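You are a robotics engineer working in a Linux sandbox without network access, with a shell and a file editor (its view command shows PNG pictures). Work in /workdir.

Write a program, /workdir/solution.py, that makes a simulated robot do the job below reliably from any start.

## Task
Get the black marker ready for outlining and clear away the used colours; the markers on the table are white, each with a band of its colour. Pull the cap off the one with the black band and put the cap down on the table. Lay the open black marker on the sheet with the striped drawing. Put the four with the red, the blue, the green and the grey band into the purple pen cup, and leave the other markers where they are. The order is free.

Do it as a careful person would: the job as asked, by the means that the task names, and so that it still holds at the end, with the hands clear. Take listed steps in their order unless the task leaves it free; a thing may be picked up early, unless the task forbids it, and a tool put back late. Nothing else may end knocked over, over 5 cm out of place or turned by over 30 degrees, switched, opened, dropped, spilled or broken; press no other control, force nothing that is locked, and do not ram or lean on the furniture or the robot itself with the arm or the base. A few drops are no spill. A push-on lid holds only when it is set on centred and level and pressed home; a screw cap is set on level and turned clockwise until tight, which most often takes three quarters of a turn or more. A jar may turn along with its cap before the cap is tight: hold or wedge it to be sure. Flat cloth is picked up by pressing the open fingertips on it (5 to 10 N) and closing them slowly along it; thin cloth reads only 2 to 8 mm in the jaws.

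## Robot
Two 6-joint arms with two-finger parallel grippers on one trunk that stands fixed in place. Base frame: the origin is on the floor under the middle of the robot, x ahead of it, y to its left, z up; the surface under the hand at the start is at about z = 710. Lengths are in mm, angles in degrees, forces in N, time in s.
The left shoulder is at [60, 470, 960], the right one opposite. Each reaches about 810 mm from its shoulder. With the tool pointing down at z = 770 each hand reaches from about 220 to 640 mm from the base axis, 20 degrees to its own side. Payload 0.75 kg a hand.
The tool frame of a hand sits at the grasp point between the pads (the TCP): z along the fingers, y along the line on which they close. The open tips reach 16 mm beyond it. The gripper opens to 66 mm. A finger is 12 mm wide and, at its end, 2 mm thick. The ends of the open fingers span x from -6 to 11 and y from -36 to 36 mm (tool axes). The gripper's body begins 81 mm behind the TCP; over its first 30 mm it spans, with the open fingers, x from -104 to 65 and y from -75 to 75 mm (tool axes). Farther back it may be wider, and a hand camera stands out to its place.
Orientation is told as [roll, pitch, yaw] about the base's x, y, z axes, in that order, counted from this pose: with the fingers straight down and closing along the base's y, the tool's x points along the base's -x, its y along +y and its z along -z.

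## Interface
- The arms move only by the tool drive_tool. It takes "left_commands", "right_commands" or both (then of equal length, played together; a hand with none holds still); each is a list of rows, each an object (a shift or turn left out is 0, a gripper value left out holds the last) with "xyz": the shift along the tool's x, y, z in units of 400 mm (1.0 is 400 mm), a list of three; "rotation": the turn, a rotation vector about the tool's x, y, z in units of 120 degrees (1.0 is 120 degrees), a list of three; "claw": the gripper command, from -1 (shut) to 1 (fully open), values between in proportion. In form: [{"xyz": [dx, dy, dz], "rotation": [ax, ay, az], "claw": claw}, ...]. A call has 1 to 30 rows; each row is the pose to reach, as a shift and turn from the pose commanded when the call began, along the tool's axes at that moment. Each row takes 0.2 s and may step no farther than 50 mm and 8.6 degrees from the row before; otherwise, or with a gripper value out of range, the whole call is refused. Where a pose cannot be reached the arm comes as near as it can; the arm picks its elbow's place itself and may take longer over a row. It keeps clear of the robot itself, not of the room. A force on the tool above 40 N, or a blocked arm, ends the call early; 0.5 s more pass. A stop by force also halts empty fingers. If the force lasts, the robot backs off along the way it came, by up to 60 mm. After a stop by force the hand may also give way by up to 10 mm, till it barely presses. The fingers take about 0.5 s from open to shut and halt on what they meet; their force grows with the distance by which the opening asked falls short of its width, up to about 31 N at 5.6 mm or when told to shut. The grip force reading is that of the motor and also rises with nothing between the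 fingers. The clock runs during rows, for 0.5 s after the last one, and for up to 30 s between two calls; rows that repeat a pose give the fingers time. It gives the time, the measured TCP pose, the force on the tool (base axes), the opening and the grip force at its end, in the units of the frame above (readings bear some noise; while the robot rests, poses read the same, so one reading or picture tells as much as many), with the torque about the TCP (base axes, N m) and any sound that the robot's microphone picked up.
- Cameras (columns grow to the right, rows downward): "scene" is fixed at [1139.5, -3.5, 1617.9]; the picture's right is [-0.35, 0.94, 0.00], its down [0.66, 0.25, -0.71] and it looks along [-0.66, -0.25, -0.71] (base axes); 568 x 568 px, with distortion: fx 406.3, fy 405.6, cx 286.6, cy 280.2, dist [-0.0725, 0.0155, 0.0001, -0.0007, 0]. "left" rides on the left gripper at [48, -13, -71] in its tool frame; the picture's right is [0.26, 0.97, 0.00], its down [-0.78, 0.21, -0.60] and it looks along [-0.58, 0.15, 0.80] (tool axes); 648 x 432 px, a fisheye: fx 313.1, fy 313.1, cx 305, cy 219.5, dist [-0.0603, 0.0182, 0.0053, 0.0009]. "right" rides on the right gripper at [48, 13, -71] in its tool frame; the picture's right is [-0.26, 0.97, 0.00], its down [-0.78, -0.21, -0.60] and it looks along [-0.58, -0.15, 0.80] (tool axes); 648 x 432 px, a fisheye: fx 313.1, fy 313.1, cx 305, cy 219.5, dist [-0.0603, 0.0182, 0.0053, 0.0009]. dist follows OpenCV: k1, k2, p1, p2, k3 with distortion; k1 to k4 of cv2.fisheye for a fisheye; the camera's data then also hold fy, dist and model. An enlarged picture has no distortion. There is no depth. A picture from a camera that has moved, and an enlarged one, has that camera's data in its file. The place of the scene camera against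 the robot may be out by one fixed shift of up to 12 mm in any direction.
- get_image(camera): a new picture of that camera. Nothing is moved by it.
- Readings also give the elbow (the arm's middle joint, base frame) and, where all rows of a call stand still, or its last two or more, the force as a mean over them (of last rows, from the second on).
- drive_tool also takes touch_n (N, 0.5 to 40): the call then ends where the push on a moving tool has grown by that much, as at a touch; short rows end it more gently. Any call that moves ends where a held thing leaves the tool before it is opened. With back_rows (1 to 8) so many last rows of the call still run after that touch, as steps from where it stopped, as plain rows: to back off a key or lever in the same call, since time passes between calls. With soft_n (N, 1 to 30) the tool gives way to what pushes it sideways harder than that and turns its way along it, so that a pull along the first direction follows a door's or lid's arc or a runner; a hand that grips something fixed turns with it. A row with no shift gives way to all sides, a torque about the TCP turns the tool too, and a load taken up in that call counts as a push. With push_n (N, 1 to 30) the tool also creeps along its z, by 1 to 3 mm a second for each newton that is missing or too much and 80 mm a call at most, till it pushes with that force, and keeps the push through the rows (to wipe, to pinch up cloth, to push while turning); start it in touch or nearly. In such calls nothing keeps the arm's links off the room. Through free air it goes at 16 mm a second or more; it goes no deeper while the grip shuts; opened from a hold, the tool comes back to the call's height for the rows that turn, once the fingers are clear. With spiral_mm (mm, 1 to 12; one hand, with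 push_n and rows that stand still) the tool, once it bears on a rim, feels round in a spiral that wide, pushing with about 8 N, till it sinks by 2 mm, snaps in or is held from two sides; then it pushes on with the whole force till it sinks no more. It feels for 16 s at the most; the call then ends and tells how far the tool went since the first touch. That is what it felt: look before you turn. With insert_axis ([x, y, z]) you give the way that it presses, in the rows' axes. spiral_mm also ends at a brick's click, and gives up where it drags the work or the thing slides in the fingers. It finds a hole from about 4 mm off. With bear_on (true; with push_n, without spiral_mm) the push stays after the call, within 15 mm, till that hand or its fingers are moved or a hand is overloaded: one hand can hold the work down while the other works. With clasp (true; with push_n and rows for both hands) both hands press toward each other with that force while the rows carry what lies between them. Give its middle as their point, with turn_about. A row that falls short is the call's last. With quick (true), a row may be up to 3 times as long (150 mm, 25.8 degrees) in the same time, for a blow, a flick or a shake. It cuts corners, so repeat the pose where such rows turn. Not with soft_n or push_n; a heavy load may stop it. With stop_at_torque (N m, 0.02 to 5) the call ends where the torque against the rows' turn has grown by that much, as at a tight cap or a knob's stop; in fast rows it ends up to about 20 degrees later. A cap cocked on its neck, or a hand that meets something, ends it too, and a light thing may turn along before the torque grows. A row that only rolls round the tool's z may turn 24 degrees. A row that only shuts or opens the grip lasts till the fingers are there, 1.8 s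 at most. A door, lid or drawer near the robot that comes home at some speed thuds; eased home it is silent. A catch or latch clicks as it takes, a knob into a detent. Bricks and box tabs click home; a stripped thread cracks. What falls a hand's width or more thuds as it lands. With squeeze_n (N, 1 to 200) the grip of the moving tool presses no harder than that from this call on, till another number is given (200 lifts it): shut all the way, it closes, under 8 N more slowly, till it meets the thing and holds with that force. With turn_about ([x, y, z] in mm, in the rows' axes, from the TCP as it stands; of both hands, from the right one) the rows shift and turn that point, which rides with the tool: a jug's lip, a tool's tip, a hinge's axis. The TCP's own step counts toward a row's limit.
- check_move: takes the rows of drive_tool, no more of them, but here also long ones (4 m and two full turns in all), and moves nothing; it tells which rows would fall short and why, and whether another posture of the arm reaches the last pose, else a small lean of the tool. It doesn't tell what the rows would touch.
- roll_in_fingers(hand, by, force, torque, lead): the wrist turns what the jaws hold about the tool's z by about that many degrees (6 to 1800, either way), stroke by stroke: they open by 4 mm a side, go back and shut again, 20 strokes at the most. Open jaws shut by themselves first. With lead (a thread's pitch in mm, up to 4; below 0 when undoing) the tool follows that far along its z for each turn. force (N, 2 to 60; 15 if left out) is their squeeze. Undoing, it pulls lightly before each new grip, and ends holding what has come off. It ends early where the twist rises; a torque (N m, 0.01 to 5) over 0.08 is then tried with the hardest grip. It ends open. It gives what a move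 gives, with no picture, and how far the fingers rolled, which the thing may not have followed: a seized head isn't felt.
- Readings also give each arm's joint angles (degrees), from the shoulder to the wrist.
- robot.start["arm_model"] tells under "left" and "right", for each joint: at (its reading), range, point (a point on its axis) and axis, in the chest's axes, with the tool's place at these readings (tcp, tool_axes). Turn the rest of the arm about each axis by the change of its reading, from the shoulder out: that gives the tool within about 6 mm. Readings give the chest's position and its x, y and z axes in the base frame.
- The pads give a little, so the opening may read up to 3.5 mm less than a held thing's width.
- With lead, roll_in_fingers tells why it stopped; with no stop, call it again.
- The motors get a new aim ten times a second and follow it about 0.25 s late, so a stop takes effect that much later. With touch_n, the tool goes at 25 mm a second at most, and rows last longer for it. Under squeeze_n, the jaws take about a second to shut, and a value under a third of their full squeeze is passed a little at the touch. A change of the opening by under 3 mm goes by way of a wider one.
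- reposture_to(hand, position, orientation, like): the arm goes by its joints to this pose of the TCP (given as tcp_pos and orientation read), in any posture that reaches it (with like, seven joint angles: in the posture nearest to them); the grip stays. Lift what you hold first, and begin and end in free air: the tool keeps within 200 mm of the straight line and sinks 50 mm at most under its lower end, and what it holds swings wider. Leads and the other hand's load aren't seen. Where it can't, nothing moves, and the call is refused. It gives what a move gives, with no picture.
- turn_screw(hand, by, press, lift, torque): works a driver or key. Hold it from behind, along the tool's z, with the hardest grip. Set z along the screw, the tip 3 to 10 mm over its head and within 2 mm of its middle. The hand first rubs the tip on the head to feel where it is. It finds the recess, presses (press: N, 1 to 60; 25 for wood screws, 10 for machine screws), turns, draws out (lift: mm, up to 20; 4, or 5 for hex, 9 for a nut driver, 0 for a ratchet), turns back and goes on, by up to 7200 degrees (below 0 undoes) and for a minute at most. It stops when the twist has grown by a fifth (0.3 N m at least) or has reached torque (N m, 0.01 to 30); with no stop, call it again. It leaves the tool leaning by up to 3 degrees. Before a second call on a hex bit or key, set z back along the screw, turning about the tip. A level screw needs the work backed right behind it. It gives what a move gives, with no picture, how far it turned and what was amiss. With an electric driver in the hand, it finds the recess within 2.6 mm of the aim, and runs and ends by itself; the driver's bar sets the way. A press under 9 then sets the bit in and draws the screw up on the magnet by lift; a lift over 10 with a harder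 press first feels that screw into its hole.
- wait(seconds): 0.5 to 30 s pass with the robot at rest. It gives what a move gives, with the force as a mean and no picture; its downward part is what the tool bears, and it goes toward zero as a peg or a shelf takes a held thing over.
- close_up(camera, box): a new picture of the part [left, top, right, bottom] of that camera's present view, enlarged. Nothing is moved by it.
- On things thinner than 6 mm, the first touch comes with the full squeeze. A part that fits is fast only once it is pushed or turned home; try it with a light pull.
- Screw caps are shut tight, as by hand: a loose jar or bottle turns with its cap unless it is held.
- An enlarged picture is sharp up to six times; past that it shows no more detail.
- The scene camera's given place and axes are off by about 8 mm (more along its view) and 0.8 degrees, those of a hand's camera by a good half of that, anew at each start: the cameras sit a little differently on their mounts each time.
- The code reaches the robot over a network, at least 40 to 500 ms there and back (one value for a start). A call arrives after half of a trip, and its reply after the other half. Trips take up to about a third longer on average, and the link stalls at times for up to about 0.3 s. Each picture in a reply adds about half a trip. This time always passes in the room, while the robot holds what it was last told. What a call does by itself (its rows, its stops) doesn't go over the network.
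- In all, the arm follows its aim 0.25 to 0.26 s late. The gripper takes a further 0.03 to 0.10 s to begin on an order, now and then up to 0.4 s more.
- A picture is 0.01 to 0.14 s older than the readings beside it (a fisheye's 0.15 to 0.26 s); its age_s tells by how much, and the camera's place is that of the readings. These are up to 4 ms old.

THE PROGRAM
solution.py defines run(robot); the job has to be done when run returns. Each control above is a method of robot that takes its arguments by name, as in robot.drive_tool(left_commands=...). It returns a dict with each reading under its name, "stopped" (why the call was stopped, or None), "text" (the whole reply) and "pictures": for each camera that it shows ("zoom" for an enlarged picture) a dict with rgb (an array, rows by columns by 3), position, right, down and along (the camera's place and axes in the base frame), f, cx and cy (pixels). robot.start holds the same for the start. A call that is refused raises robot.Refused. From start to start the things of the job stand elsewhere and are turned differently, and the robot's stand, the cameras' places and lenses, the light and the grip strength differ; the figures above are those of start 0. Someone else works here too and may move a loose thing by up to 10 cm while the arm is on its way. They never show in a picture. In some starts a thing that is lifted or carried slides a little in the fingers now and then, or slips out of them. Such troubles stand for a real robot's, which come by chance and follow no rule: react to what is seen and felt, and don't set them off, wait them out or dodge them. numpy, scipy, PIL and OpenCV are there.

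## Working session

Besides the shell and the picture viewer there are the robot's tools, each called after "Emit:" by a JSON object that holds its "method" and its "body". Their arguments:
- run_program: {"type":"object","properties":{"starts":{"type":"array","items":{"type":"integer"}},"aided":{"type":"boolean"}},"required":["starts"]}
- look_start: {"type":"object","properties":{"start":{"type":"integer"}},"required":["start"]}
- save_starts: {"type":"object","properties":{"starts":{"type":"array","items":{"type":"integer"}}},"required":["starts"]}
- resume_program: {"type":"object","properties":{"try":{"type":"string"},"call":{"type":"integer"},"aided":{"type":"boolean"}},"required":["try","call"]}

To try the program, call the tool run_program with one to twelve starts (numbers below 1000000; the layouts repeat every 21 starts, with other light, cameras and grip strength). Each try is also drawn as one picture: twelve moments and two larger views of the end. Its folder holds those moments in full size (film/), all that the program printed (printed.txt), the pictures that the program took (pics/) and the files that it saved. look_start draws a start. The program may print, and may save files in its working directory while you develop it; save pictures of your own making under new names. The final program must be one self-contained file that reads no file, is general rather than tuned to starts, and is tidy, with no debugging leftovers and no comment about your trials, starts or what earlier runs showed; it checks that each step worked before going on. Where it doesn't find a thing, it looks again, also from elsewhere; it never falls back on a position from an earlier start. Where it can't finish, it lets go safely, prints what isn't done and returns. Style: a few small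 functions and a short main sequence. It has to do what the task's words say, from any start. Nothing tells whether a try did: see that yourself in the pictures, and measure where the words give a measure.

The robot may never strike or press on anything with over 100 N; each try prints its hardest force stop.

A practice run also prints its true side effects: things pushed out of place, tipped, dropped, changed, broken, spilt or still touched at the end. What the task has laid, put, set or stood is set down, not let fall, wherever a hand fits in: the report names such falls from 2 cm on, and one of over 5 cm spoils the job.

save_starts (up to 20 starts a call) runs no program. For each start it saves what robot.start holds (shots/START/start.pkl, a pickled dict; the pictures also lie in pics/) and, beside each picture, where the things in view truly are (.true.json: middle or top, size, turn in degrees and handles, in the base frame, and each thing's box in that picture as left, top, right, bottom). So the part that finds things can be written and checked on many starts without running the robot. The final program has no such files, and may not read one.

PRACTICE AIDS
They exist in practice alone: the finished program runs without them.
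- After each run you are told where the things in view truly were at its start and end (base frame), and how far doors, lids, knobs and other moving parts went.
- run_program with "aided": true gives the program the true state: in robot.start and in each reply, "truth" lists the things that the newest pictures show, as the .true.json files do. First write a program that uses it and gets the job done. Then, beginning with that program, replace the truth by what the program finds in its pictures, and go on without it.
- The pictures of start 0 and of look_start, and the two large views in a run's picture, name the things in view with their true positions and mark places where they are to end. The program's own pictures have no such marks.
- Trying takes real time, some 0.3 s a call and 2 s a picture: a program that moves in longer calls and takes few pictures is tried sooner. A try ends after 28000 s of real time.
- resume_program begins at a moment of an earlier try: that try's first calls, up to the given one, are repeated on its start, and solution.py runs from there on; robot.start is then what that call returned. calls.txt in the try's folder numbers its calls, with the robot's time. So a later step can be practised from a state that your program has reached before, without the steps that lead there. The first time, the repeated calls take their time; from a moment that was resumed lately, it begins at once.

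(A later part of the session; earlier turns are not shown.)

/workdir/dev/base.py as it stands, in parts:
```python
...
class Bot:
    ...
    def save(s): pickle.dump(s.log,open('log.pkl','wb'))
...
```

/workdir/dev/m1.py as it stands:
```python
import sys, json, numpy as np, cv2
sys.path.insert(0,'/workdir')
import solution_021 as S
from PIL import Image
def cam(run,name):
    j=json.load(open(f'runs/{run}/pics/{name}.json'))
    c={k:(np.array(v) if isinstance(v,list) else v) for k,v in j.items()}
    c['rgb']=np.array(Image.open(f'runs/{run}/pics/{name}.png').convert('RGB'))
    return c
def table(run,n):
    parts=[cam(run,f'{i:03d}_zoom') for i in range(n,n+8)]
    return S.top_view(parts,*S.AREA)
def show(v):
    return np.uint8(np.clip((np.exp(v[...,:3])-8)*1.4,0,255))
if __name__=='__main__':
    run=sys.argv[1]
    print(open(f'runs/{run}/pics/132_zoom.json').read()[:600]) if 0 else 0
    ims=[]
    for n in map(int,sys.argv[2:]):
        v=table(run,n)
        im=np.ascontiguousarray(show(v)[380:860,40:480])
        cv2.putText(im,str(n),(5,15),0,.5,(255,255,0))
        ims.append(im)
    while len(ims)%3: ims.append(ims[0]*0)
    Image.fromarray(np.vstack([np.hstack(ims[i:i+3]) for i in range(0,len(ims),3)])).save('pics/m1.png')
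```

Emit:
{"method": "run_program", "body": {"starts": [145,146,147,148,149,150,151,152,153,154,155,156]}}

```text
start 145: the program ran to its end; ended at 1012 s after 718 calls; force stops 0; side effects: none; picture: runs/025_start145/film.png
truly, at the start (base frame, mm): black marker middle [517.0, -187.0, 716.0], turned -88.0 degrees; white table top [440.0, -305.0, 710.0], turned -90.0 degrees; striped drawing middle [352.0, -276.0, 711.0], its own corners [[240.0, -133.0, 710.0], [255.0, -429.0, 719.0], [463.0, -417.0, 726.0], [438.0, -131.0, 730.0]], 100% lying open; red marker middle [296.0, -11.0, 716.0], turned -177.0 degrees; pen cup middle [305.0, 87.0, 759.0], turned 1.0 degrees; grey marker middle [518.0, 16.0, 716.0], turned 79.0 degrees; cornflower blue marker middle [540.0, -80.0, 716.0], turned -26.0 degrees; emerald green marker middle [308.0, 234.0, 716.0], turned -44.0 degrees; red marker cap middle [348.0, 5.0, 716.0], turned -154.0 degrees; mauve marker cap middle [413.0, -104.0, 716.0], turned 87.0 degrees; rose pink marker cap middle [453.0, -111.0, 716.0], turned 101.0 degrees; emerald green marker cap middle [306.0, 288.0, 716.0], turned -22.0 degrees; peach marker cap middle [436.0, -92.0, 716.0], turned 103.0 degrees; peach marker middle [425.0, -39.0, 716.0], turned 101.0 degrees; mauve marker middle [400.0, -51.0, 716.0], turned 86.0 degrees; black marker cap middle [522.0, -132.0, 716.0], turned -101.0 degrees
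truly, at the end (base frame, mm): black marker middle [358.0, -270.0, 716.0], turned -176.0 degrees; white table top [440.0, -305.0, 710.0], turned -90.0 degrees; striped drawing middle [352.0, -276.0, 711.0], its own corners [[240.0, -133.0, 710.0], [255.0, -429.0, 719.0], [463.0, -417.0, 726.0], [438.0, -131.0, 730.0]], 100% lying open; red marker middle [297.0, 73.0, 774.0], turned 73.0 degrees; pen cup middle [303.0, 83.0, 759.0], turned 0.0 degrees; grey marker middle [324.0, 73.0, 779.0], turned 42.0 degrees; cornflower blue marker middle [281.0, 79.0, 773.0], turned -162.0 degrees; emerald green marker middle [319.0, 96.0, 776.0], turned -135.0 degrees; cornflower blue marker cap middle [268.0, 99.0, 822.0], turned -162.0 degrees; emerald green marker cap middle [333.0, 109.0, 827.0], turned -135.0 degrees; red marker cap middle [294.0, 102.0, 728.0], turned 73.0 degrees; grey marker cap middle [303.0, 71.0, 729.0], turned 42.0 degrees
truly, parts that move: table drawer slides from 0 (shut) to 300 (open) mm: 0 at the start, 0 to 0 on the way, 0 at the end
The job is done.

start 146: the program ran to its end; ended at 852 s after 659 calls; force stops 0; side effects: none; picture: runs/025_start146/film.png
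truly, at the start (base frame, mm): black marker middle [517.0, -187.0, 716.0], turned -88.0 degrees; white table top [440.0, -305.0, 710.0], turned -90.0 degrees; striped drawing middle [352.0, -276.0, 711.0], its own corners [[240.0, -133.0, 710.0], [255.0, -429.0, 719.0], [463.0, -417.0, 726.0], [438.0, -131.0, 730.0]], 100% lying open; red marker middle [296.0, -11.0, 716.0], turned -177.0 degrees; pen cup middle [423.0, 125.0, 759.0], turned 79.0 degrees; grey marker middle [518.0, 16.0, 716.0], turned 79.0 degrees; cornflower blue marker middle [540.0, -80.0, 716.0], turned -26.0 degrees; emerald green marker middle [308.0, 234.0, 716.0], turned -44.0 degrees; red marker cap middle [348.0, 5.0, 716.0], turned -154.0 degrees; emerald green marker cap middle [306.0, 288.0, 716.0], turned -22.0 degrees; mauve marker middle [400.0, -51.0, 716.0], turned 86.0 degrees; mauve marker cap middle [413.0, -104.0, 716.0], turned 87.0 degrees; peach marker middle [425.0, -39.0, 716.0], turned 101.0 degrees; peach marker cap middle [436.0, -92.0, 716.0], turned 103.0 degrees; rose pink marker middle [442.0, -57.0, 716.0], turned 103.0 degrees; rose pink marker cap middle [453.0, -111.0, 716.0], turned 101.0 degrees
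truly, at the end (base frame, mm): black marker middle [357.0, -276.0, 716.0], turned -175.0 degrees; white table top [440.0, -305.0, 710.0], turned -90.0 degrees; striped drawing middle [352.0, -276.0, 711.0], its own corners [[240.0, -133.0, 710.0], [255.0, -429.0, 719.0], [463.0, -417.0, 726.0], [438.0, -131.0, 730.0]], 100% lying open; red marker middle [429.0, 116.0, 772.0], turned 180.0 degrees; pen cup middle [425.0, 125.0, 759.0], turned 78.0 degrees; grey marker middle [443.0, 128.0, 773.0], turned -1.0 degrees; cornflower blue marker middle [445.0, 116.0, 774.0], turned -150.0 degrees; emerald green marker middle [418.0, 125.0, 776.0], turned -178.0 degrees; black marker cap middle [320.0, 217.0, 716.0], turned -101.0 degrees; emerald green marker cap middle [435.0, 126.0, 827.0], turned -178.0 degrees; grey marker cap middle [460.0, 144.0, 822.0], turned -1.0 degrees; cornflower blue marker cap middle [462.0, 132.0, 823.0], turned -150.0 degrees; red marker cap middle [445.0, 94.0, 819.0], turned 180.0 degrees
truly, parts that move: table drawer slides from 0 (shut) to 300 (open) mm: 0 at the start, 0 to 0 on the way, 0 at the end
The job is done.

start 147: the program ran to its end; ended at 1014 s after 661 calls; force stops 0; side effects: none; picture: runs/025_start147/film.png
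truly, at the start (base frame, mm): black marker middle [517.0, -237.0, 716.0], turned -88.0 degrees; white table top [440.0, -355.0, 710.0], turned -90.0 degrees; striped drawing middle [352.0, -326.0, 711.0], its own corners [[240.0, -183.0, 710.0], [255.0, -479.0, 719.0], [463.0, -467.0, 726.0], [438.0, -181.0, 730.0]], 100% lying open; red marker middle [296.0, -61.0, 716.0], turned -177.0 degrees; pen cup middle [418.0, 108.0, 759.0], turned -1.0 degrees; grey marker middle [518.0, -34.0, 716.0], turned 79.0 degrees; cornflower blue marker middle [540.0, -130.0, 716.0], turned -26.0 degrees; emerald green marker middle [308.0, 184.0, 716.0], turned -44.0 degrees; red marker cap middle [348.0, -45.0, 716.0], turned -154.0 degrees; mauve marker cap middle [413.0, -154.0, 716.0], turned 87.0 degrees; peach marker middle [425.0, -89.0, 716.0], turned 101.0 degrees; mauve marker middle [400.0, -101.0, 716.0], turned 86.0 degrees; peach marker cap middle [436.0, -142.0, 716.0], turned 103.0 degrees; rose pink marker cap middle [453.0, -161.0, 716.0], turned 101.0 degrees; emerald green marker cap middle [306.0, 238.0, 716.0], turned -22.0 degrees; rose pink marker middle [442.0, -107.0, 716.0], turned 103.0 degrees
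truly, at the end (base frame, mm): black marker middle [355.0, -322.0, 716.0], turned -4.0 degrees; white table top [440.0, -355.0, 710.0], turned -90.0 degrees; striped drawing middle [352.0, -326.0, 711.0], its own corners [[240.0, -183.0, 710.0], [255.0, -479.0, 719.0], [463.0, -467.0, 726.0], [438.0, -181.0, 730.0]], 100% lying open; red marker middle [425.0, 104.0, 773.0], turned -149.0 degrees; pen cup middle [419.0, 108.0, 759.0], turned -1.0 degrees; grey marker middle [437.0, 96.0, 773.0], turned 48.0 degrees; cornflower blue marker middle [424.0, 123.0, 772.0], turned -166.0 degrees; emerald green marker middle [414.0, 107.0, 776.0], turned 162.0 degrees; emerald green marker cap middle [432.0, 107.0, 827.0], turned 162.0 degrees; red marker cap middle [446.0, 116.0, 822.0], turned -149.0 degrees; cornflower blue marker cap middle [451.0, 128.0, 819.0], turned -166.0 degrees; grey marker cap middle [458.0, 109.0, 822.0], turned 48.0 degrees
truly, parts that move: table drawer slides from 0 (shut) to 300 (open) mm: 0 at the start, 0 to 0 on the way, 0 at the end
The job is done.

start 148: the program ran to its end; ended at 900 s after 656 calls; force stops 0; side effects: none; picture: runs/025_start148/film.png
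truly, at the start (base frame, mm): black marker middle [517.0, -187.0, 716.0], turned -88.0 degrees; white table top [440.0, -305.0, 710.0], turned -90.0 degrees; striped drawing middle [352.0, -277.0, 711.0], its own corners [[240.0, -134.0, 710.0], [255.0, -429.0, 719.0], [463.0, -417.0, 726.0], [438.0, -131.0, 730.0]], 100% lying open; red marker middle [296.0, -11.0, 716.0], turned -177.0 degrees; pen cup middle [402.0, 154.0, 759.0], turned -166.0 degrees; grey marker middle [518.0, 16.0, 716.0], turned 79.0 degrees; cornflower blue marker middle [540.0, -80.0, 716.0], turned -26.0 degrees; emerald green marker middle [308.0, 234.0, 716.0], turned -44.0 degrees; red marker cap middle [348.0, 5.0, 716.0], turned -154.0 degrees; mauve marker middle [400.0, -51.0, 716.0], turned 86.0 degrees; peach marker middle [425.0, -39.0, 716.0], turned 101.0 degrees; emerald green marker cap middle [306.0, 288.0, 716.0], turned -22.0 degrees; rose pink marker middle [442.0, -57.0, 716.0], turned 103.0 degrees; peach marker cap middle [436.0, -92.0, 716.0], turned 103.0 degrees; mauve marker cap middle [413.0, -105.0, 716.0], turned 87.0 degrees; cornflower blue marker cap middle [488.0, -62.0, 716.0], turned -16.0 degrees
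truly, at the end (base frame, mm): black marker middle [357.0, -275.0, 716.0], turned -176.0 degrees; white table top [440.0, -305.0, 710.0], turned -90.0 degrees; striped drawing middle [352.0, -277.0, 711.0], its own corners [[240.0, -134.0, 710.0], [255.0, -429.0, 719.0], [463.0, -417.0, 726.0], [438.0, -131.0, 730.0]], 100% lying open; red marker middle [406.0, 178.0, 774.0], turned 124.0 degrees; pen cup middle [402.0, 154.0, 759.0], turned -166.0 degrees; grey marker middle [411.0, 157.0, 770.0], turned -32.0 degrees; cornflower blue marker middle [416.0, 146.0, 772.0], turned -146.0 degrees; emerald green marker middle [400.0, 162.0, 775.0], turned 161.0 degrees; emerald green marker cap middle [421.0, 164.0, 825.0], turned 161.0 degrees; red marker cap middle [428.0, 184.0, 824.0], turned 124.0 degrees; black marker cap middle [300.0, 248.0, 716.0], turned -102.0 degrees; grey marker cap middle [435.0, 174.0, 816.0], turned -32.0 degrees; cornflower blue marker cap middle [439.0, 162.0, 819.0], turned -146.0 degrees
truly, parts that move: table drawer slides from 0 (shut) to 300 (open) mm: 0 at the start, 0 to 0 on the way, 0 at the end
The job is done.

start 149: the program ran to its end; ended at 1206 s after 734 calls; force stops 0; side effects: none; picture: runs/025_start149/film.png
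truly, at the start (base frame, mm): black marker middle [567.0, -237.0, 716.0], turned -88.0 degrees; white table top [490.0, -355.0, 710.0], turned -90.0 degrees; striped drawing middle [402.0, -327.0, 711.0], its own corners [[290.0, -184.0, 710.0], [305.0, -479.0, 719.0], [513.0, -467.0, 726.0], [488.0, -181.0, 730.0]], 100% lying open; red marker middle [346.0, -61.0, 716.0], turned -177.0 degrees; pen cup middle [343.0, 47.0, 759.0], turned -77.0 degrees; grey marker middle [568.0, -34.0, 716.0], turned 79.0 degrees; cornflower blue marker middle [590.0, -130.0, 716.0], turned -26.0 degrees; emerald green marker middle [358.0, 184.0, 716.0], turned -44.0 degrees; emerald green marker cap middle [356.0, 238.0, 716.0], turned -22.0 degrees; red marker cap middle [398.0, -45.0, 716.0], turned -154.0 degrees; mauve marker middle [450.0, -101.0, 716.0], turned 86.0 degrees; peach marker middle [475.0, -89.0, 716.0], turned 101.0 degrees; rose pink marker middle [492.0, -107.0, 716.0], turned 103.0 degrees; mauve marker cap middle [463.0, -155.0, 716.0], turned 87.0 degrees; peach marker cap middle [486.0, -142.0, 716.0], turned 103.0 degrees; cornflower blue marker cap middle [538.0, -112.0, 716.0], turned -16.0 degrees
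truly, at the end (base frame, mm): black marker middle [408.0, -326.0, 716.0], turned -176.0 degrees; white table top [490.0, -355.0, 710.0], turned -90.0 degrees; striped drawing middle [402.0, -327.0, 711.0], its own corners [[290.0, -184.0, 710.0], [305.0, -479.0, 719.0], [513.0, -467.0, 726.0], [488.0, -181.0, 730.0]], 100% lying open; red marker middle [327.0, 69.0, 778.0], turned -102.0 degrees; pen cup middle [342.0, 51.0, 759.0], turned -79.0 degrees; grey marker middle [348.0, 65.0, 772.0], turned -109.0 degrees; cornflower blue marker middle [363.0, 40.0, 774.0], turned -162.0 degrees; emerald green marker middle [351.0, 47.0, 776.0], turned 179.0 degrees; grey marker cap middle [376.0, 68.0, 819.0], turned -109.0 degrees; emerald green marker cap middle [369.0, 47.0, 827.0], turned 179.0 degrees; cornflower blue marker cap middle [380.0, 55.0, 824.0], turned -162.0 degrees; red marker cap middle [318.0, 48.0, 729.0], turned -102.0 degrees
truly, parts that move: table drawer slides from 0 (shut) to 300 (open) mm: 0 at the start, 0 to 0 on the way, 0 at the end
the marker slipped out of the right hand
The job is done.

start 150: the program ran to its end; ended at 1103 s after 714 calls; force stops 0; side effects: none; picture: runs/025_start150/film.png
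truly, at the start (base frame, mm): black marker middle [517.0, -137.0, 716.0], turned -88.0 degrees; white table top [440.0, -255.0, 710.0], turned -90.0 degrees; striped drawing middle [352.0, -227.0, 711.0], its own corners [[240.0, -84.0, 710.0], [255.0, -379.0, 719.0], [463.0, -367.0, 726.0], [438.0, -81.0, 730.0]], 100% lying open; red marker middle [296.0, 39.0, 716.0], turned -177.0 degrees; pen cup middle [411.0, 197.0, 759.0], turned 140.0 degrees; grey marker middle [518.0, 66.0, 716.0], turned 79.0 degrees; cornflower blue marker middle [540.0, -30.0, 716.0], turned -26.0 degrees; emerald green marker middle [308.0, 284.0, 716.0], turned -44.0 degrees; mauve marker cap middle [413.0, -55.0, 716.0], turned 87.0 degrees; peach marker cap middle [436.0, -42.0, 716.0], turned 103.0 degrees; mauve marker middle [400.0, -1.0, 716.0], turned 86.0 degrees; rose pink marker cap middle [453.0, -61.0, 716.0], turned 101.0 degrees; rose pink marker middle [442.0, -7.0, 716.0], turned 103.0 degrees; peach marker middle [425.0, 11.0, 716.0], turned 101.0 degrees; red marker cap middle [348.0, 55.0, 716.0], turned -154.0 degrees; cornflower blue marker cap middle [488.0, -12.0, 716.0], turned -16.0 degrees
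truly, at the end (base frame, mm): black marker middle [356.0, -216.0, 716.0], turned 174.0 degrees; white table top [440.0, -255.0, 710.0], turned -90.0 degrees; striped drawing middle [352.0, -227.0, 711.0], its own corners [[240.0, -84.0, 710.0], [255.0, -379.0, 719.0], [463.0, -367.0, 726.0], [438.0, -81.0, 730.0]], 100% lying open; red marker middle [424.0, 199.0, 776.0], turned -179.0 degrees; pen cup middle [415.0, 197.0, 759.0], turned 139.0 degrees; grey marker middle [425.0, 186.0, 774.0], turned -74.0 degrees; cornflower blue marker middle [437.0, 200.0, 776.0], turned -178.0 degrees; emerald green marker middle [411.0, 198.0, 776.0], turned -178.0 degrees; emerald green marker cap middle [429.0, 198.0, 827.0], turned -178.0 degrees; red marker cap middle [442.0, 199.0, 827.0], turned -179.0 degrees; black marker cap middle [272.0, 144.0, 716.0], turned -81.0 degrees; cornflower blue marker cap middle [454.0, 200.0, 827.0], turned -178.0 degrees; grey marker cap middle [397.0, 185.0, 728.0], turned -74.0 degrees
truly, parts that move: table drawer slides from 0 (shut) to 300 (open) mm: 0 at the start, 0 to 0 on the way, 0 at the end
The job is done.

start 151: the program ran to its end; ended at 965 s after 678 calls; force stops 0; side effects: none; picture: runs/025_start151/film.png
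truly, at the start (base frame, mm): black marker middle [517.0, -137.0, 716.0], turned -88.0 degrees; white table top [440.0, -255.0, 710.0], turned -90.0 degrees; striped drawing middle [352.0, -226.0, 711.0], its own corners [[240.0, -83.0, 710.0], [255.0, -379.0, 719.0], [463.0, -367.0, 726.0], [438.0, -81.0, 730.0]], 100% lying open; red marker middle [296.0, 39.0, 716.0], turned -177.0 degrees; pen cup middle [392.0, 176.0, 759.0], turned -114.0 degrees; grey marker middle [518.0, 66.0, 716.0], turned 79.0 degrees; cornflower blue marker middle [540.0, -30.0, 716.0], turned -26.0 degrees; emerald green marker middle [308.0, 284.0, 716.0], turned -44.0 degrees; red marker cap middle [348.0, 55.0, 716.0], turned -154.0 degrees; emerald green marker cap middle [306.0, 338.0, 716.0], turned -22.0 degrees; peach marker middle [425.0, 11.0, 716.0], turned 101.0 degrees; mauve marker middle [400.0, -1.0, 716.0], turned 86.0 degrees; rose pink marker middle [442.0, -7.0, 716.0], turned 103.0 degrees; mauve marker cap middle [413.0, -54.0, 716.0], turned 87.0 degrees; grey marker cap middle [518.0, 12.0, 716.0], turned -90.0 degrees; cornflower blue marker cap middle [488.0, -12.0, 716.0], turned -16.0 degrees
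truly, at the end (base frame, mm): black marker middle [355.0, -225.0, 716.0], turned -3.0 degrees; white table top [440.0, -255.0, 710.0], turned -90.0 degrees; striped drawing middle [352.0, -226.0, 711.0], its own corners [[240.0, -83.0, 710.0], [255.0, -379.0, 719.0], [463.0, -367.0, 726.0], [438.0, -81.0, 730.0]], 100% lying open; red marker middle [403.0, 189.0, 776.0], turned 174.0 degrees; pen cup middle [392.0, 176.0, 759.0], turned -114.0 degrees; grey marker middle [402.0, 164.0, 774.0], turned -73.0 degrees; cornflower blue marker middle [407.0, 176.0, 773.0], turned -177.0 degrees; emerald green marker middle [393.0, 177.0, 773.0], turned 179.0 degrees; emerald green marker cap middle [418.0, 176.0, 822.0], turned 179.0 degrees; black marker cap middle [296.0, 267.0, 716.0], turned -102.0 degrees; cornflower blue marker cap middle [432.0, 177.0, 821.0], turned -177.0 degrees; grey marker cap middle [374.0, 164.0, 728.0], turned -73.0 degrees
truly, parts that move: table drawer slides from 0 (shut) to 300 (open) mm: 0 at the start, 0 to 0 on the way, 0 at the end
The job is done.

start 152: the program ran to its end; ended at 1068 s after 758 calls; force stops 0; side effects: none; picture: runs/025_start152/film.png
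truly, at the start (base frame, mm): black marker middle [567.0, -237.0, 716.0], turned -88.0 degrees; white table top [490.0, -355.0, 710.0], turned -90.0 degrees; striped drawing middle [402.0, -327.0, 711.0], its own corners [[290.0, -184.0, 710.0], [305.0, -479.0, 719.0], [513.0, -467.0, 726.0], [488.0, -181.0, 730.0]], 100% lying open; red marker middle [346.0, -61.0, 716.0], turned -177.0 degrees; pen cup middle [441.0, 123.0, 759.0], turned 122.0 degrees; grey marker middle [568.0, -34.0, 716.0], turned 79.0 degrees; cornflower blue marker middle [590.0, -130.0, 716.0], turned -26.0 degrees; emerald green marker middle [358.0, 184.0, 716.0], turned -44.0 degrees; red marker cap middle [398.0, -45.0, 716.0], turned -154.0 degrees; emerald green marker cap middle [356.0, 238.0, 716.0], turned -22.0 degrees; mauve marker middle [450.0, -101.0, 716.0], turned 86.0 degrees; peach marker middle [475.0, -89.0, 716.0], turned 101.0 degrees; rose pink marker middle [492.0, -107.0, 716.0], turned 103.0 degrees; mauve marker cap middle [463.0, -155.0, 716.0], turned 87.0 degrees; peach marker cap middle [486.0, -142.0, 716.0], turned 103.0 degrees; rose pink marker cap middle [503.0, -161.0, 716.0], turned 101.0 degrees
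truly, at the end (base frame, mm): black marker middle [406.0, -316.0, 716.0], turned 177.0 degrees; white table top [490.0, -355.0, 710.0], turned -90.0 degrees; striped drawing middle [402.0, -327.0, 711.0], its own corners [[290.0, -184.0, 710.0], [305.0, -479.0, 719.0], [513.0, -467.0, 726.0], [488.0, -181.0, 730.0]], 100% lying open; red marker middle [451.0, 120.0, 777.0], turned -162.0 degrees; pen cup middle [444.0, 123.0, 759.0], turned 123.0 degrees; grey marker middle [459.0, 110.0, 772.0], turned -44.0 degrees; cornflower blue marker middle [451.0, 140.0, 772.0], turned -172.0 degrees; emerald green marker middle [438.0, 126.0, 775.0], turned 170.0 degrees; emerald green marker cap middle [458.0, 125.0, 826.0], turned 170.0 degrees; cornflower blue marker cap middle [477.0, 141.0, 820.0], turned -172.0 degrees; grey marker cap middle [482.0, 121.0, 820.0], turned -44.0 degrees
truly, parts that move: table drawer slides from 0 (shut) to 300 (open) mm: 0 at the start, 0 to 0 on the way, 0 at the end
the marker slipped out of the right hand
the marker slipped out of the left hand
The job is done.

start 153: the program ran to its end; ended at 921 s after 641 calls; force stops 0; side effects: none; picture: runs/025_start153/film.png
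truly, at the start (base frame, mm): black marker middle [517.0, -237.0, 716.0], turned -88.0 degrees; white table top [440.0, -355.0, 710.0], turned -90.0 degrees; striped drawing middle [352.0, -327.0, 711.0], its own corners [[240.0, -184.0, 710.0], [255.0, -479.0, 719.0], [463.0, -467.0, 726.0], [438.0, -181.0, 730.0]], 100% lying open; red marker middle [296.0, -61.0, 716.0], turned -177.0 degrees; pen cup middle [394.0, 103.0, 759.0], turned 179.0 degrees; grey marker middle [518.0, -34.0, 716.0], turned 79.0 degrees; cornflower blue marker middle [540.0, -130.0, 716.0], turned -26.0 degrees; emerald green marker middle [308.0, 184.0, 716.0], turned -44.0 degrees; mauve marker cap middle [413.0, -155.0, 716.0], turned 87.0 degrees; mauve marker middle [400.0, -101.0, 716.0], turned 86.0 degrees; peach marker cap middle [436.0, -142.0, 716.0], turned 103.0 degrees; red marker cap middle [348.0, -45.0, 716.0], turned -154.0 degrees; rose pink marker cap middle [453.0, -161.0, 716.0], turned 101.0 degrees; peach marker middle [425.0, -89.0, 716.0], turned 101.0 degrees; rose pink marker middle [442.0, -107.0, 716.0], turned 103.0 degrees; emerald green marker cap middle [306.0, 238.0, 716.0], turned -22.0 degrees
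truly, at the end (base frame, mm): black marker middle [357.0, -319.0, 716.0], turned -173.0 degrees; white table top [440.0, -355.0, 710.0], turned -90.0 degrees; striped drawing middle [352.0, -327.0, 711.0], its own corners [[240.0, -184.0, 710.0], [255.0, -479.0, 719.0], [463.0, -467.0, 726.0], [438.0, -181.0, 730.0]], 100% lying open; red marker middle [403.0, 98.0, 771.0], turned -149.0 degrees; pen cup middle [394.0, 103.0, 759.0], turned 179.0 degrees; grey marker middle [395.0, 124.0, 773.0], turned -5.0 degrees; cornflower blue marker middle [408.0, 113.0, 774.0], turned -152.0 degrees; emerald green marker middle [395.0, 109.0, 774.0], turned -160.0 degrees; grey marker cap middle [418.0, 134.0, 821.0], turned -5.0 degrees; emerald green marker cap middle [417.0, 116.0, 823.0], turned -160.0 degrees; cornflower blue marker cap middle [428.0, 124.0, 824.0], turned -152.0 degrees; red marker cap middle [430.0, 108.0, 817.0], turned -149.0 degrees
truly, parts that move: table drawer slides from 0 (shut) to 300 (open) mm: 0 at the start, 0 to 0 on the way, 0 at the end
The job is done.

start 154: the program ran to its end; ended at 1053 s after 736 calls; force stops 0; side effects: none; picture: runs/025_start154/film.png
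truly, at the start (base frame, mm): black marker middle [517.0, -137.0, 716.0], turned -88.0 degrees; white table top [440.0, -255.0, 710.0], turned -90.0 degrees; striped drawing middle [352.0, -226.0, 711.0], its own corners [[240.0, -83.0, 710.0], [255.0, -379.0, 719.0], [463.0, -367.0, 726.0], [438.0, -81.0, 730.0]], 100% lying open; red marker middle [296.0, 39.0, 716.0], turned -177.0 degrees; pen cup middle [400.0, 180.0, 759.0], turned -94.0 degrees; grey marker middle [518.0, 66.0, 716.0], turned 79.0 degrees; cornflower blue marker middle [540.0, -30.0, 716.0], turned -26.0 degrees; emerald green marker middle [308.0, 284.0, 716.0], turned -44.0 degrees; mauve marker cap middle [413.0, -54.0, 716.0], turned 87.0 degrees; peach marker cap middle [436.0, -42.0, 716.0], turned 103.0 degrees; rose pink marker cap middle [453.0, -61.0, 716.0], turned 101.0 degrees; mauve marker middle [400.0, -1.0, 716.0], turned 86.0 degrees; rose pink marker middle [442.0, -7.0, 716.0], turned 103.0 degrees; peach marker middle [425.0, 11.0, 716.0], turned 101.0 degrees; red marker cap middle [348.0, 55.0, 716.0], turned -154.0 degrees; cornflower blue marker cap middle [488.0, -12.0, 716.0], turned -16.0 degrees
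truly, at the end (base frame, mm): black marker middle [356.0, -223.0, 716.0], turned -6.0 degrees; white table top [440.0, -255.0, 710.0], turned -90.0 degrees; striped drawing middle [352.0, -226.0, 711.0], its own corners [[240.0, -83.0, 710.0], [255.0, -379.0, 719.0], [463.0, -367.0, 726.0], [438.0, -81.0, 730.0]], 100% lying open; red marker middle [413.0, 186.0, 775.0], turned 159.0 degrees; pen cup middle [407.0, 179.0, 759.0], turned -93.0 degrees; grey marker middle [418.0, 166.0, 775.0], turned -79.0 degrees; cornflower blue marker middle [424.0, 177.0, 774.0], turned -174.0 degrees; emerald green marker middle [405.0, 176.0, 776.0], turned -169.0 degrees; emerald green marker cap middle [423.0, 173.0, 827.0], turned -169.0 degrees; red marker cap middle [433.0, 178.0, 825.0], turned 159.0 degrees; black marker cap middle [306.0, 266.0, 716.0], turned -101.0 degrees; cornflower blue marker cap middle [447.0, 180.0, 823.0], turned -174.0 degrees
truly, parts that move: table drawer slides from 0 (shut) to 300 (open) mm: 0 at the start, 0 to 0 on the way, 0 at the end
The job is done.

start 155: the program ran to its end; ended at 1209 s after 664 calls; force stops 0; side effects: none; picture: runs/025_start155/film.png
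truly, at the start (base frame, mm): black marker middle [517.0, -187.0, 716.0], turned -88.0 degrees; white table top [440.0, -305.0, 710.0], turned -90.0 degrees; striped drawing middle [352.0, -277.0, 711.0], its own corners [[240.0, -134.0, 710.0], [255.0, -429.0, 719.0], [463.0, -417.0, 726.0], [438.0, -131.0, 730.0]], 100% lying open; red marker middle [296.0, -11.0, 716.0], turned -177.0 degrees; pen cup middle [433.0, 143.0, 759.0], turned -21.0 degrees; grey marker middle [518.0, 16.0, 716.0], turned 79.0 degrees; cornflower blue marker middle [540.0, -80.0, 716.0], turned -26.0 degrees; emerald green marker middle [308.0, 234.0, 716.0], turned -44.0 degrees; red marker cap middle [348.0, 5.0, 716.0], turned -154.0 degrees; peach marker middle [425.0, -39.0, 716.0], turned 101.0 degrees; mauve marker middle [400.0, -51.0, 716.0], turned 86.0 degrees; emerald green marker cap middle [306.0, 288.0, 716.0], turned -22.0 degrees; rose pink marker middle [442.0, -57.0, 716.0], turned 103.0 degrees; peach marker cap middle [436.0, -92.0, 716.0], turned 103.0 degrees; mauve marker cap middle [413.0, -105.0, 716.0], turned 87.0 degrees; cornflower blue marker cap middle [488.0, -62.0, 716.0], turned -16.0 degrees
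truly, at the end (base frame, mm): black marker middle [358.0, -274.0, 716.0], turned -173.0 degrees; white table top [440.0, -305.0, 710.0], turned -90.0 degrees; striped drawing middle [352.0, -277.0, 711.0], its own corners [[240.0, -134.0, 710.0], [255.0, -429.0, 719.0], [463.0, -417.0, 726.0], [438.0, -131.0, 730.0]], 100% lying open; red marker middle [447.0, 151.0, 774.0], turned 169.0 degrees; pen cup middle [434.0, 143.0, 759.0], turned -21.0 degrees; grey marker middle [445.0, 137.0, 771.0], turned 77.0 degrees; cornflower blue marker middle [435.0, 160.0, 772.0], turned -137.0 degrees; emerald green marker middle [434.0, 143.0, 773.0], turned 162.0 degrees; black marker cap middle [301.0, 214.0, 716.0], turned -102.0 degrees; cornflower blue marker cap middle [461.0, 170.0, 819.0], turned -137.0 degrees; emerald green marker cap middle [459.0, 146.0, 822.0], turned 162.0 degrees; red marker cap middle [468.0, 161.0, 824.0], turned 169.0 degrees; grey marker cap middle [472.0, 148.0, 817.0], turned 77.0 degrees
truly, parts that move: table drawer slides from 0 (shut) to 300 (open) mm: 0 at the start, 0 to 0 on the way, 0 at the end
The job is done.

start 156: the program ran to its end; ended at 1155 s after 747 calls; force stops 0; side effects: none; picture: runs/025_start156/film.png
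truly, at the start (base frame, mm): black marker middle [517.0, -187.0, 716.0], turned -88.0 degrees; white table top [440.0, -305.0, 710.0], turned -90.0 degrees; striped drawing middle [352.0, -277.0, 711.0], its own corners [[240.0, -134.0, 710.0], [255.0, -429.0, 719.0], [463.0, -417.0, 726.0], [438.0, -131.0, 730.0]], 100% lying open; red marker middle [296.0, -11.0, 716.0], turned -177.0 degrees; pen cup middle [398.0, 94.0, 759.0], turned 73.0 degrees; grey marker middle [518.0, 16.0, 716.0], turned 79.0 degrees; cornflower blue marker middle [540.0, -80.0, 716.0], turned -26.0 degrees; emerald green marker middle [308.0, 234.0, 716.0], turned -44.0 degrees; mauve marker cap middle [413.0, -105.0, 716.0], turned 87.0 degrees; mauve marker middle [400.0, -51.0, 716.0], turned 86.0 degrees; peach marker cap middle [436.0, -92.0, 716.0], turned 103.0 degrees; red marker cap middle [348.0, 5.0, 716.0], turned -154.0 degrees; rose pink marker cap middle [453.0, -111.0, 716.0], turned 101.0 degrees; peach marker middle [425.0, -39.0, 716.0], turned 101.0 degrees; rose pink marker middle [442.0, -57.0, 716.0], turned 103.0 degrees; emerald green marker cap middle [306.0, 288.0, 716.0], turned -22.0 degrees
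truly, at the end (base frame, mm): black marker middle [361.0, -268.0, 716.0], turned 5.0 degrees; white table top [440.0, -305.0, 710.0], turned -90.0 degrees; striped drawing middle [352.0, -277.0, 711.0], its own corners [[240.0, -134.0, 710.0], [255.0, -429.0, 719.0], [463.0, -417.0, 726.0], [438.0, -131.0, 730.0]], 100% lying open; red marker middle [411.0, 81.0, 776.0], turned -150.0 degrees; pen cup middle [399.0, 94.0, 759.0], turned 73.0 degrees; grey marker middle [414.0, 98.0, 773.0], turned 38.0 degrees; cornflower blue marker middle [399.0, 112.0, 772.0], turned 94.0 degrees; emerald green marker middle [401.0, 92.0, 775.0], turned -179.0 degrees; black marker cap middle [296.0, 191.0, 716.0], turned -101.0 degrees; cornflower blue marker cap middle [424.0, 124.0, 819.0], turned 94.0 degrees; emerald green marker cap middle [422.0, 95.0, 825.0], turned -179.0 degrees; grey marker cap middle [433.0, 113.0, 822.0], turned 38.0 degrees
truly, parts that move: table drawer slides from 0 (shut) to 300 (open) mm: 0 at the start, 0 to 0 on the way, 0 at the end
The job is done.
```

```bash
cd /workdir; cmp solution.py solution_025.py && echo same; cat dev/ends.py; ls runs/025_start145 runs/025_start145/film; ls runs/025_start145/pics | tail -4
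```

```text
same
import pickle,sys,cv2,glob,numpy as np
ims=[]
for f in sorted(sum((glob.glob(f'/workdir/runs/{a}*/views.pkl') for a in sys.argv[1:]),[])):
    v=[v for v in pickle.load(open(f,'rb')) if v[3][2]>1300][-1];im=cv2.imdecode(v[1],-1)[...,:3].astype(float)
    rgb=np.ascontiguousarray(np.uint8(np.clip(im*180/np.percentile(im,90),0,255))[60:920,:380,::-1]);cv2.putText(rgb,f.split('/')[-2][9:],(300,40),0,1.2,(0,0,255),2)
    ims.append(cv2.resize(rgb,None,fx=.55,fy=.55,interpolation=cv2.INTER_AREA))
cv2.imwrite('/tmp/o.png',np.hstack(ims))
runs/025_start145:
calls.txt
film
film.png
pics
printed.txt
solution.py

runs/025_start145/film:
00_0s.png
01_94s.png
02_198s.png
03_312s.png
04_448s.png
05_533s.png
06_599s.png
07_683s.png
08_797s.png
09_896s.png
10_983s.png
11_1012s.png
753_scene.json
753_scene.png
754_zoom.json
754_zoom.png
```

```bash
cd /workdir; cat > dev/ends2.py <<'E'
from m1 import *
import os, glob
def last(run):
    ns=sorted(int(f[:-9]) for f in os.listdir(f'runs/{run}/pics') if f.endswith('_zoom.png'))
    return [n for n in ns if all(n+k in ns for k in range(8))][-1]
ims=[]
for run in sorted(r for r in os.listdir('runs') if r.startswith(sys.argv[1])):
    v=table(run,last(run)); im=np.exp(v[...,:3])-8
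    im=np.ascontiguousarray(np.uint8(np.clip(im*185/np.percentile(im,90),0,255))[90:930,:380]); cv2.putText(im,run[-3:],(290,35),0,1.1,(255,0,0),2); ims.append(im)
for k in range(0,len(ims),4): Image.fromarray(np.hstack(ims[k:k+4])).save(f'pics/end{k//4}.png')
E
python3 dev/ends2.py 025; ls pics/end*
```

```text
pics/end0.png
pics/end1.png
pics/end2.png
```

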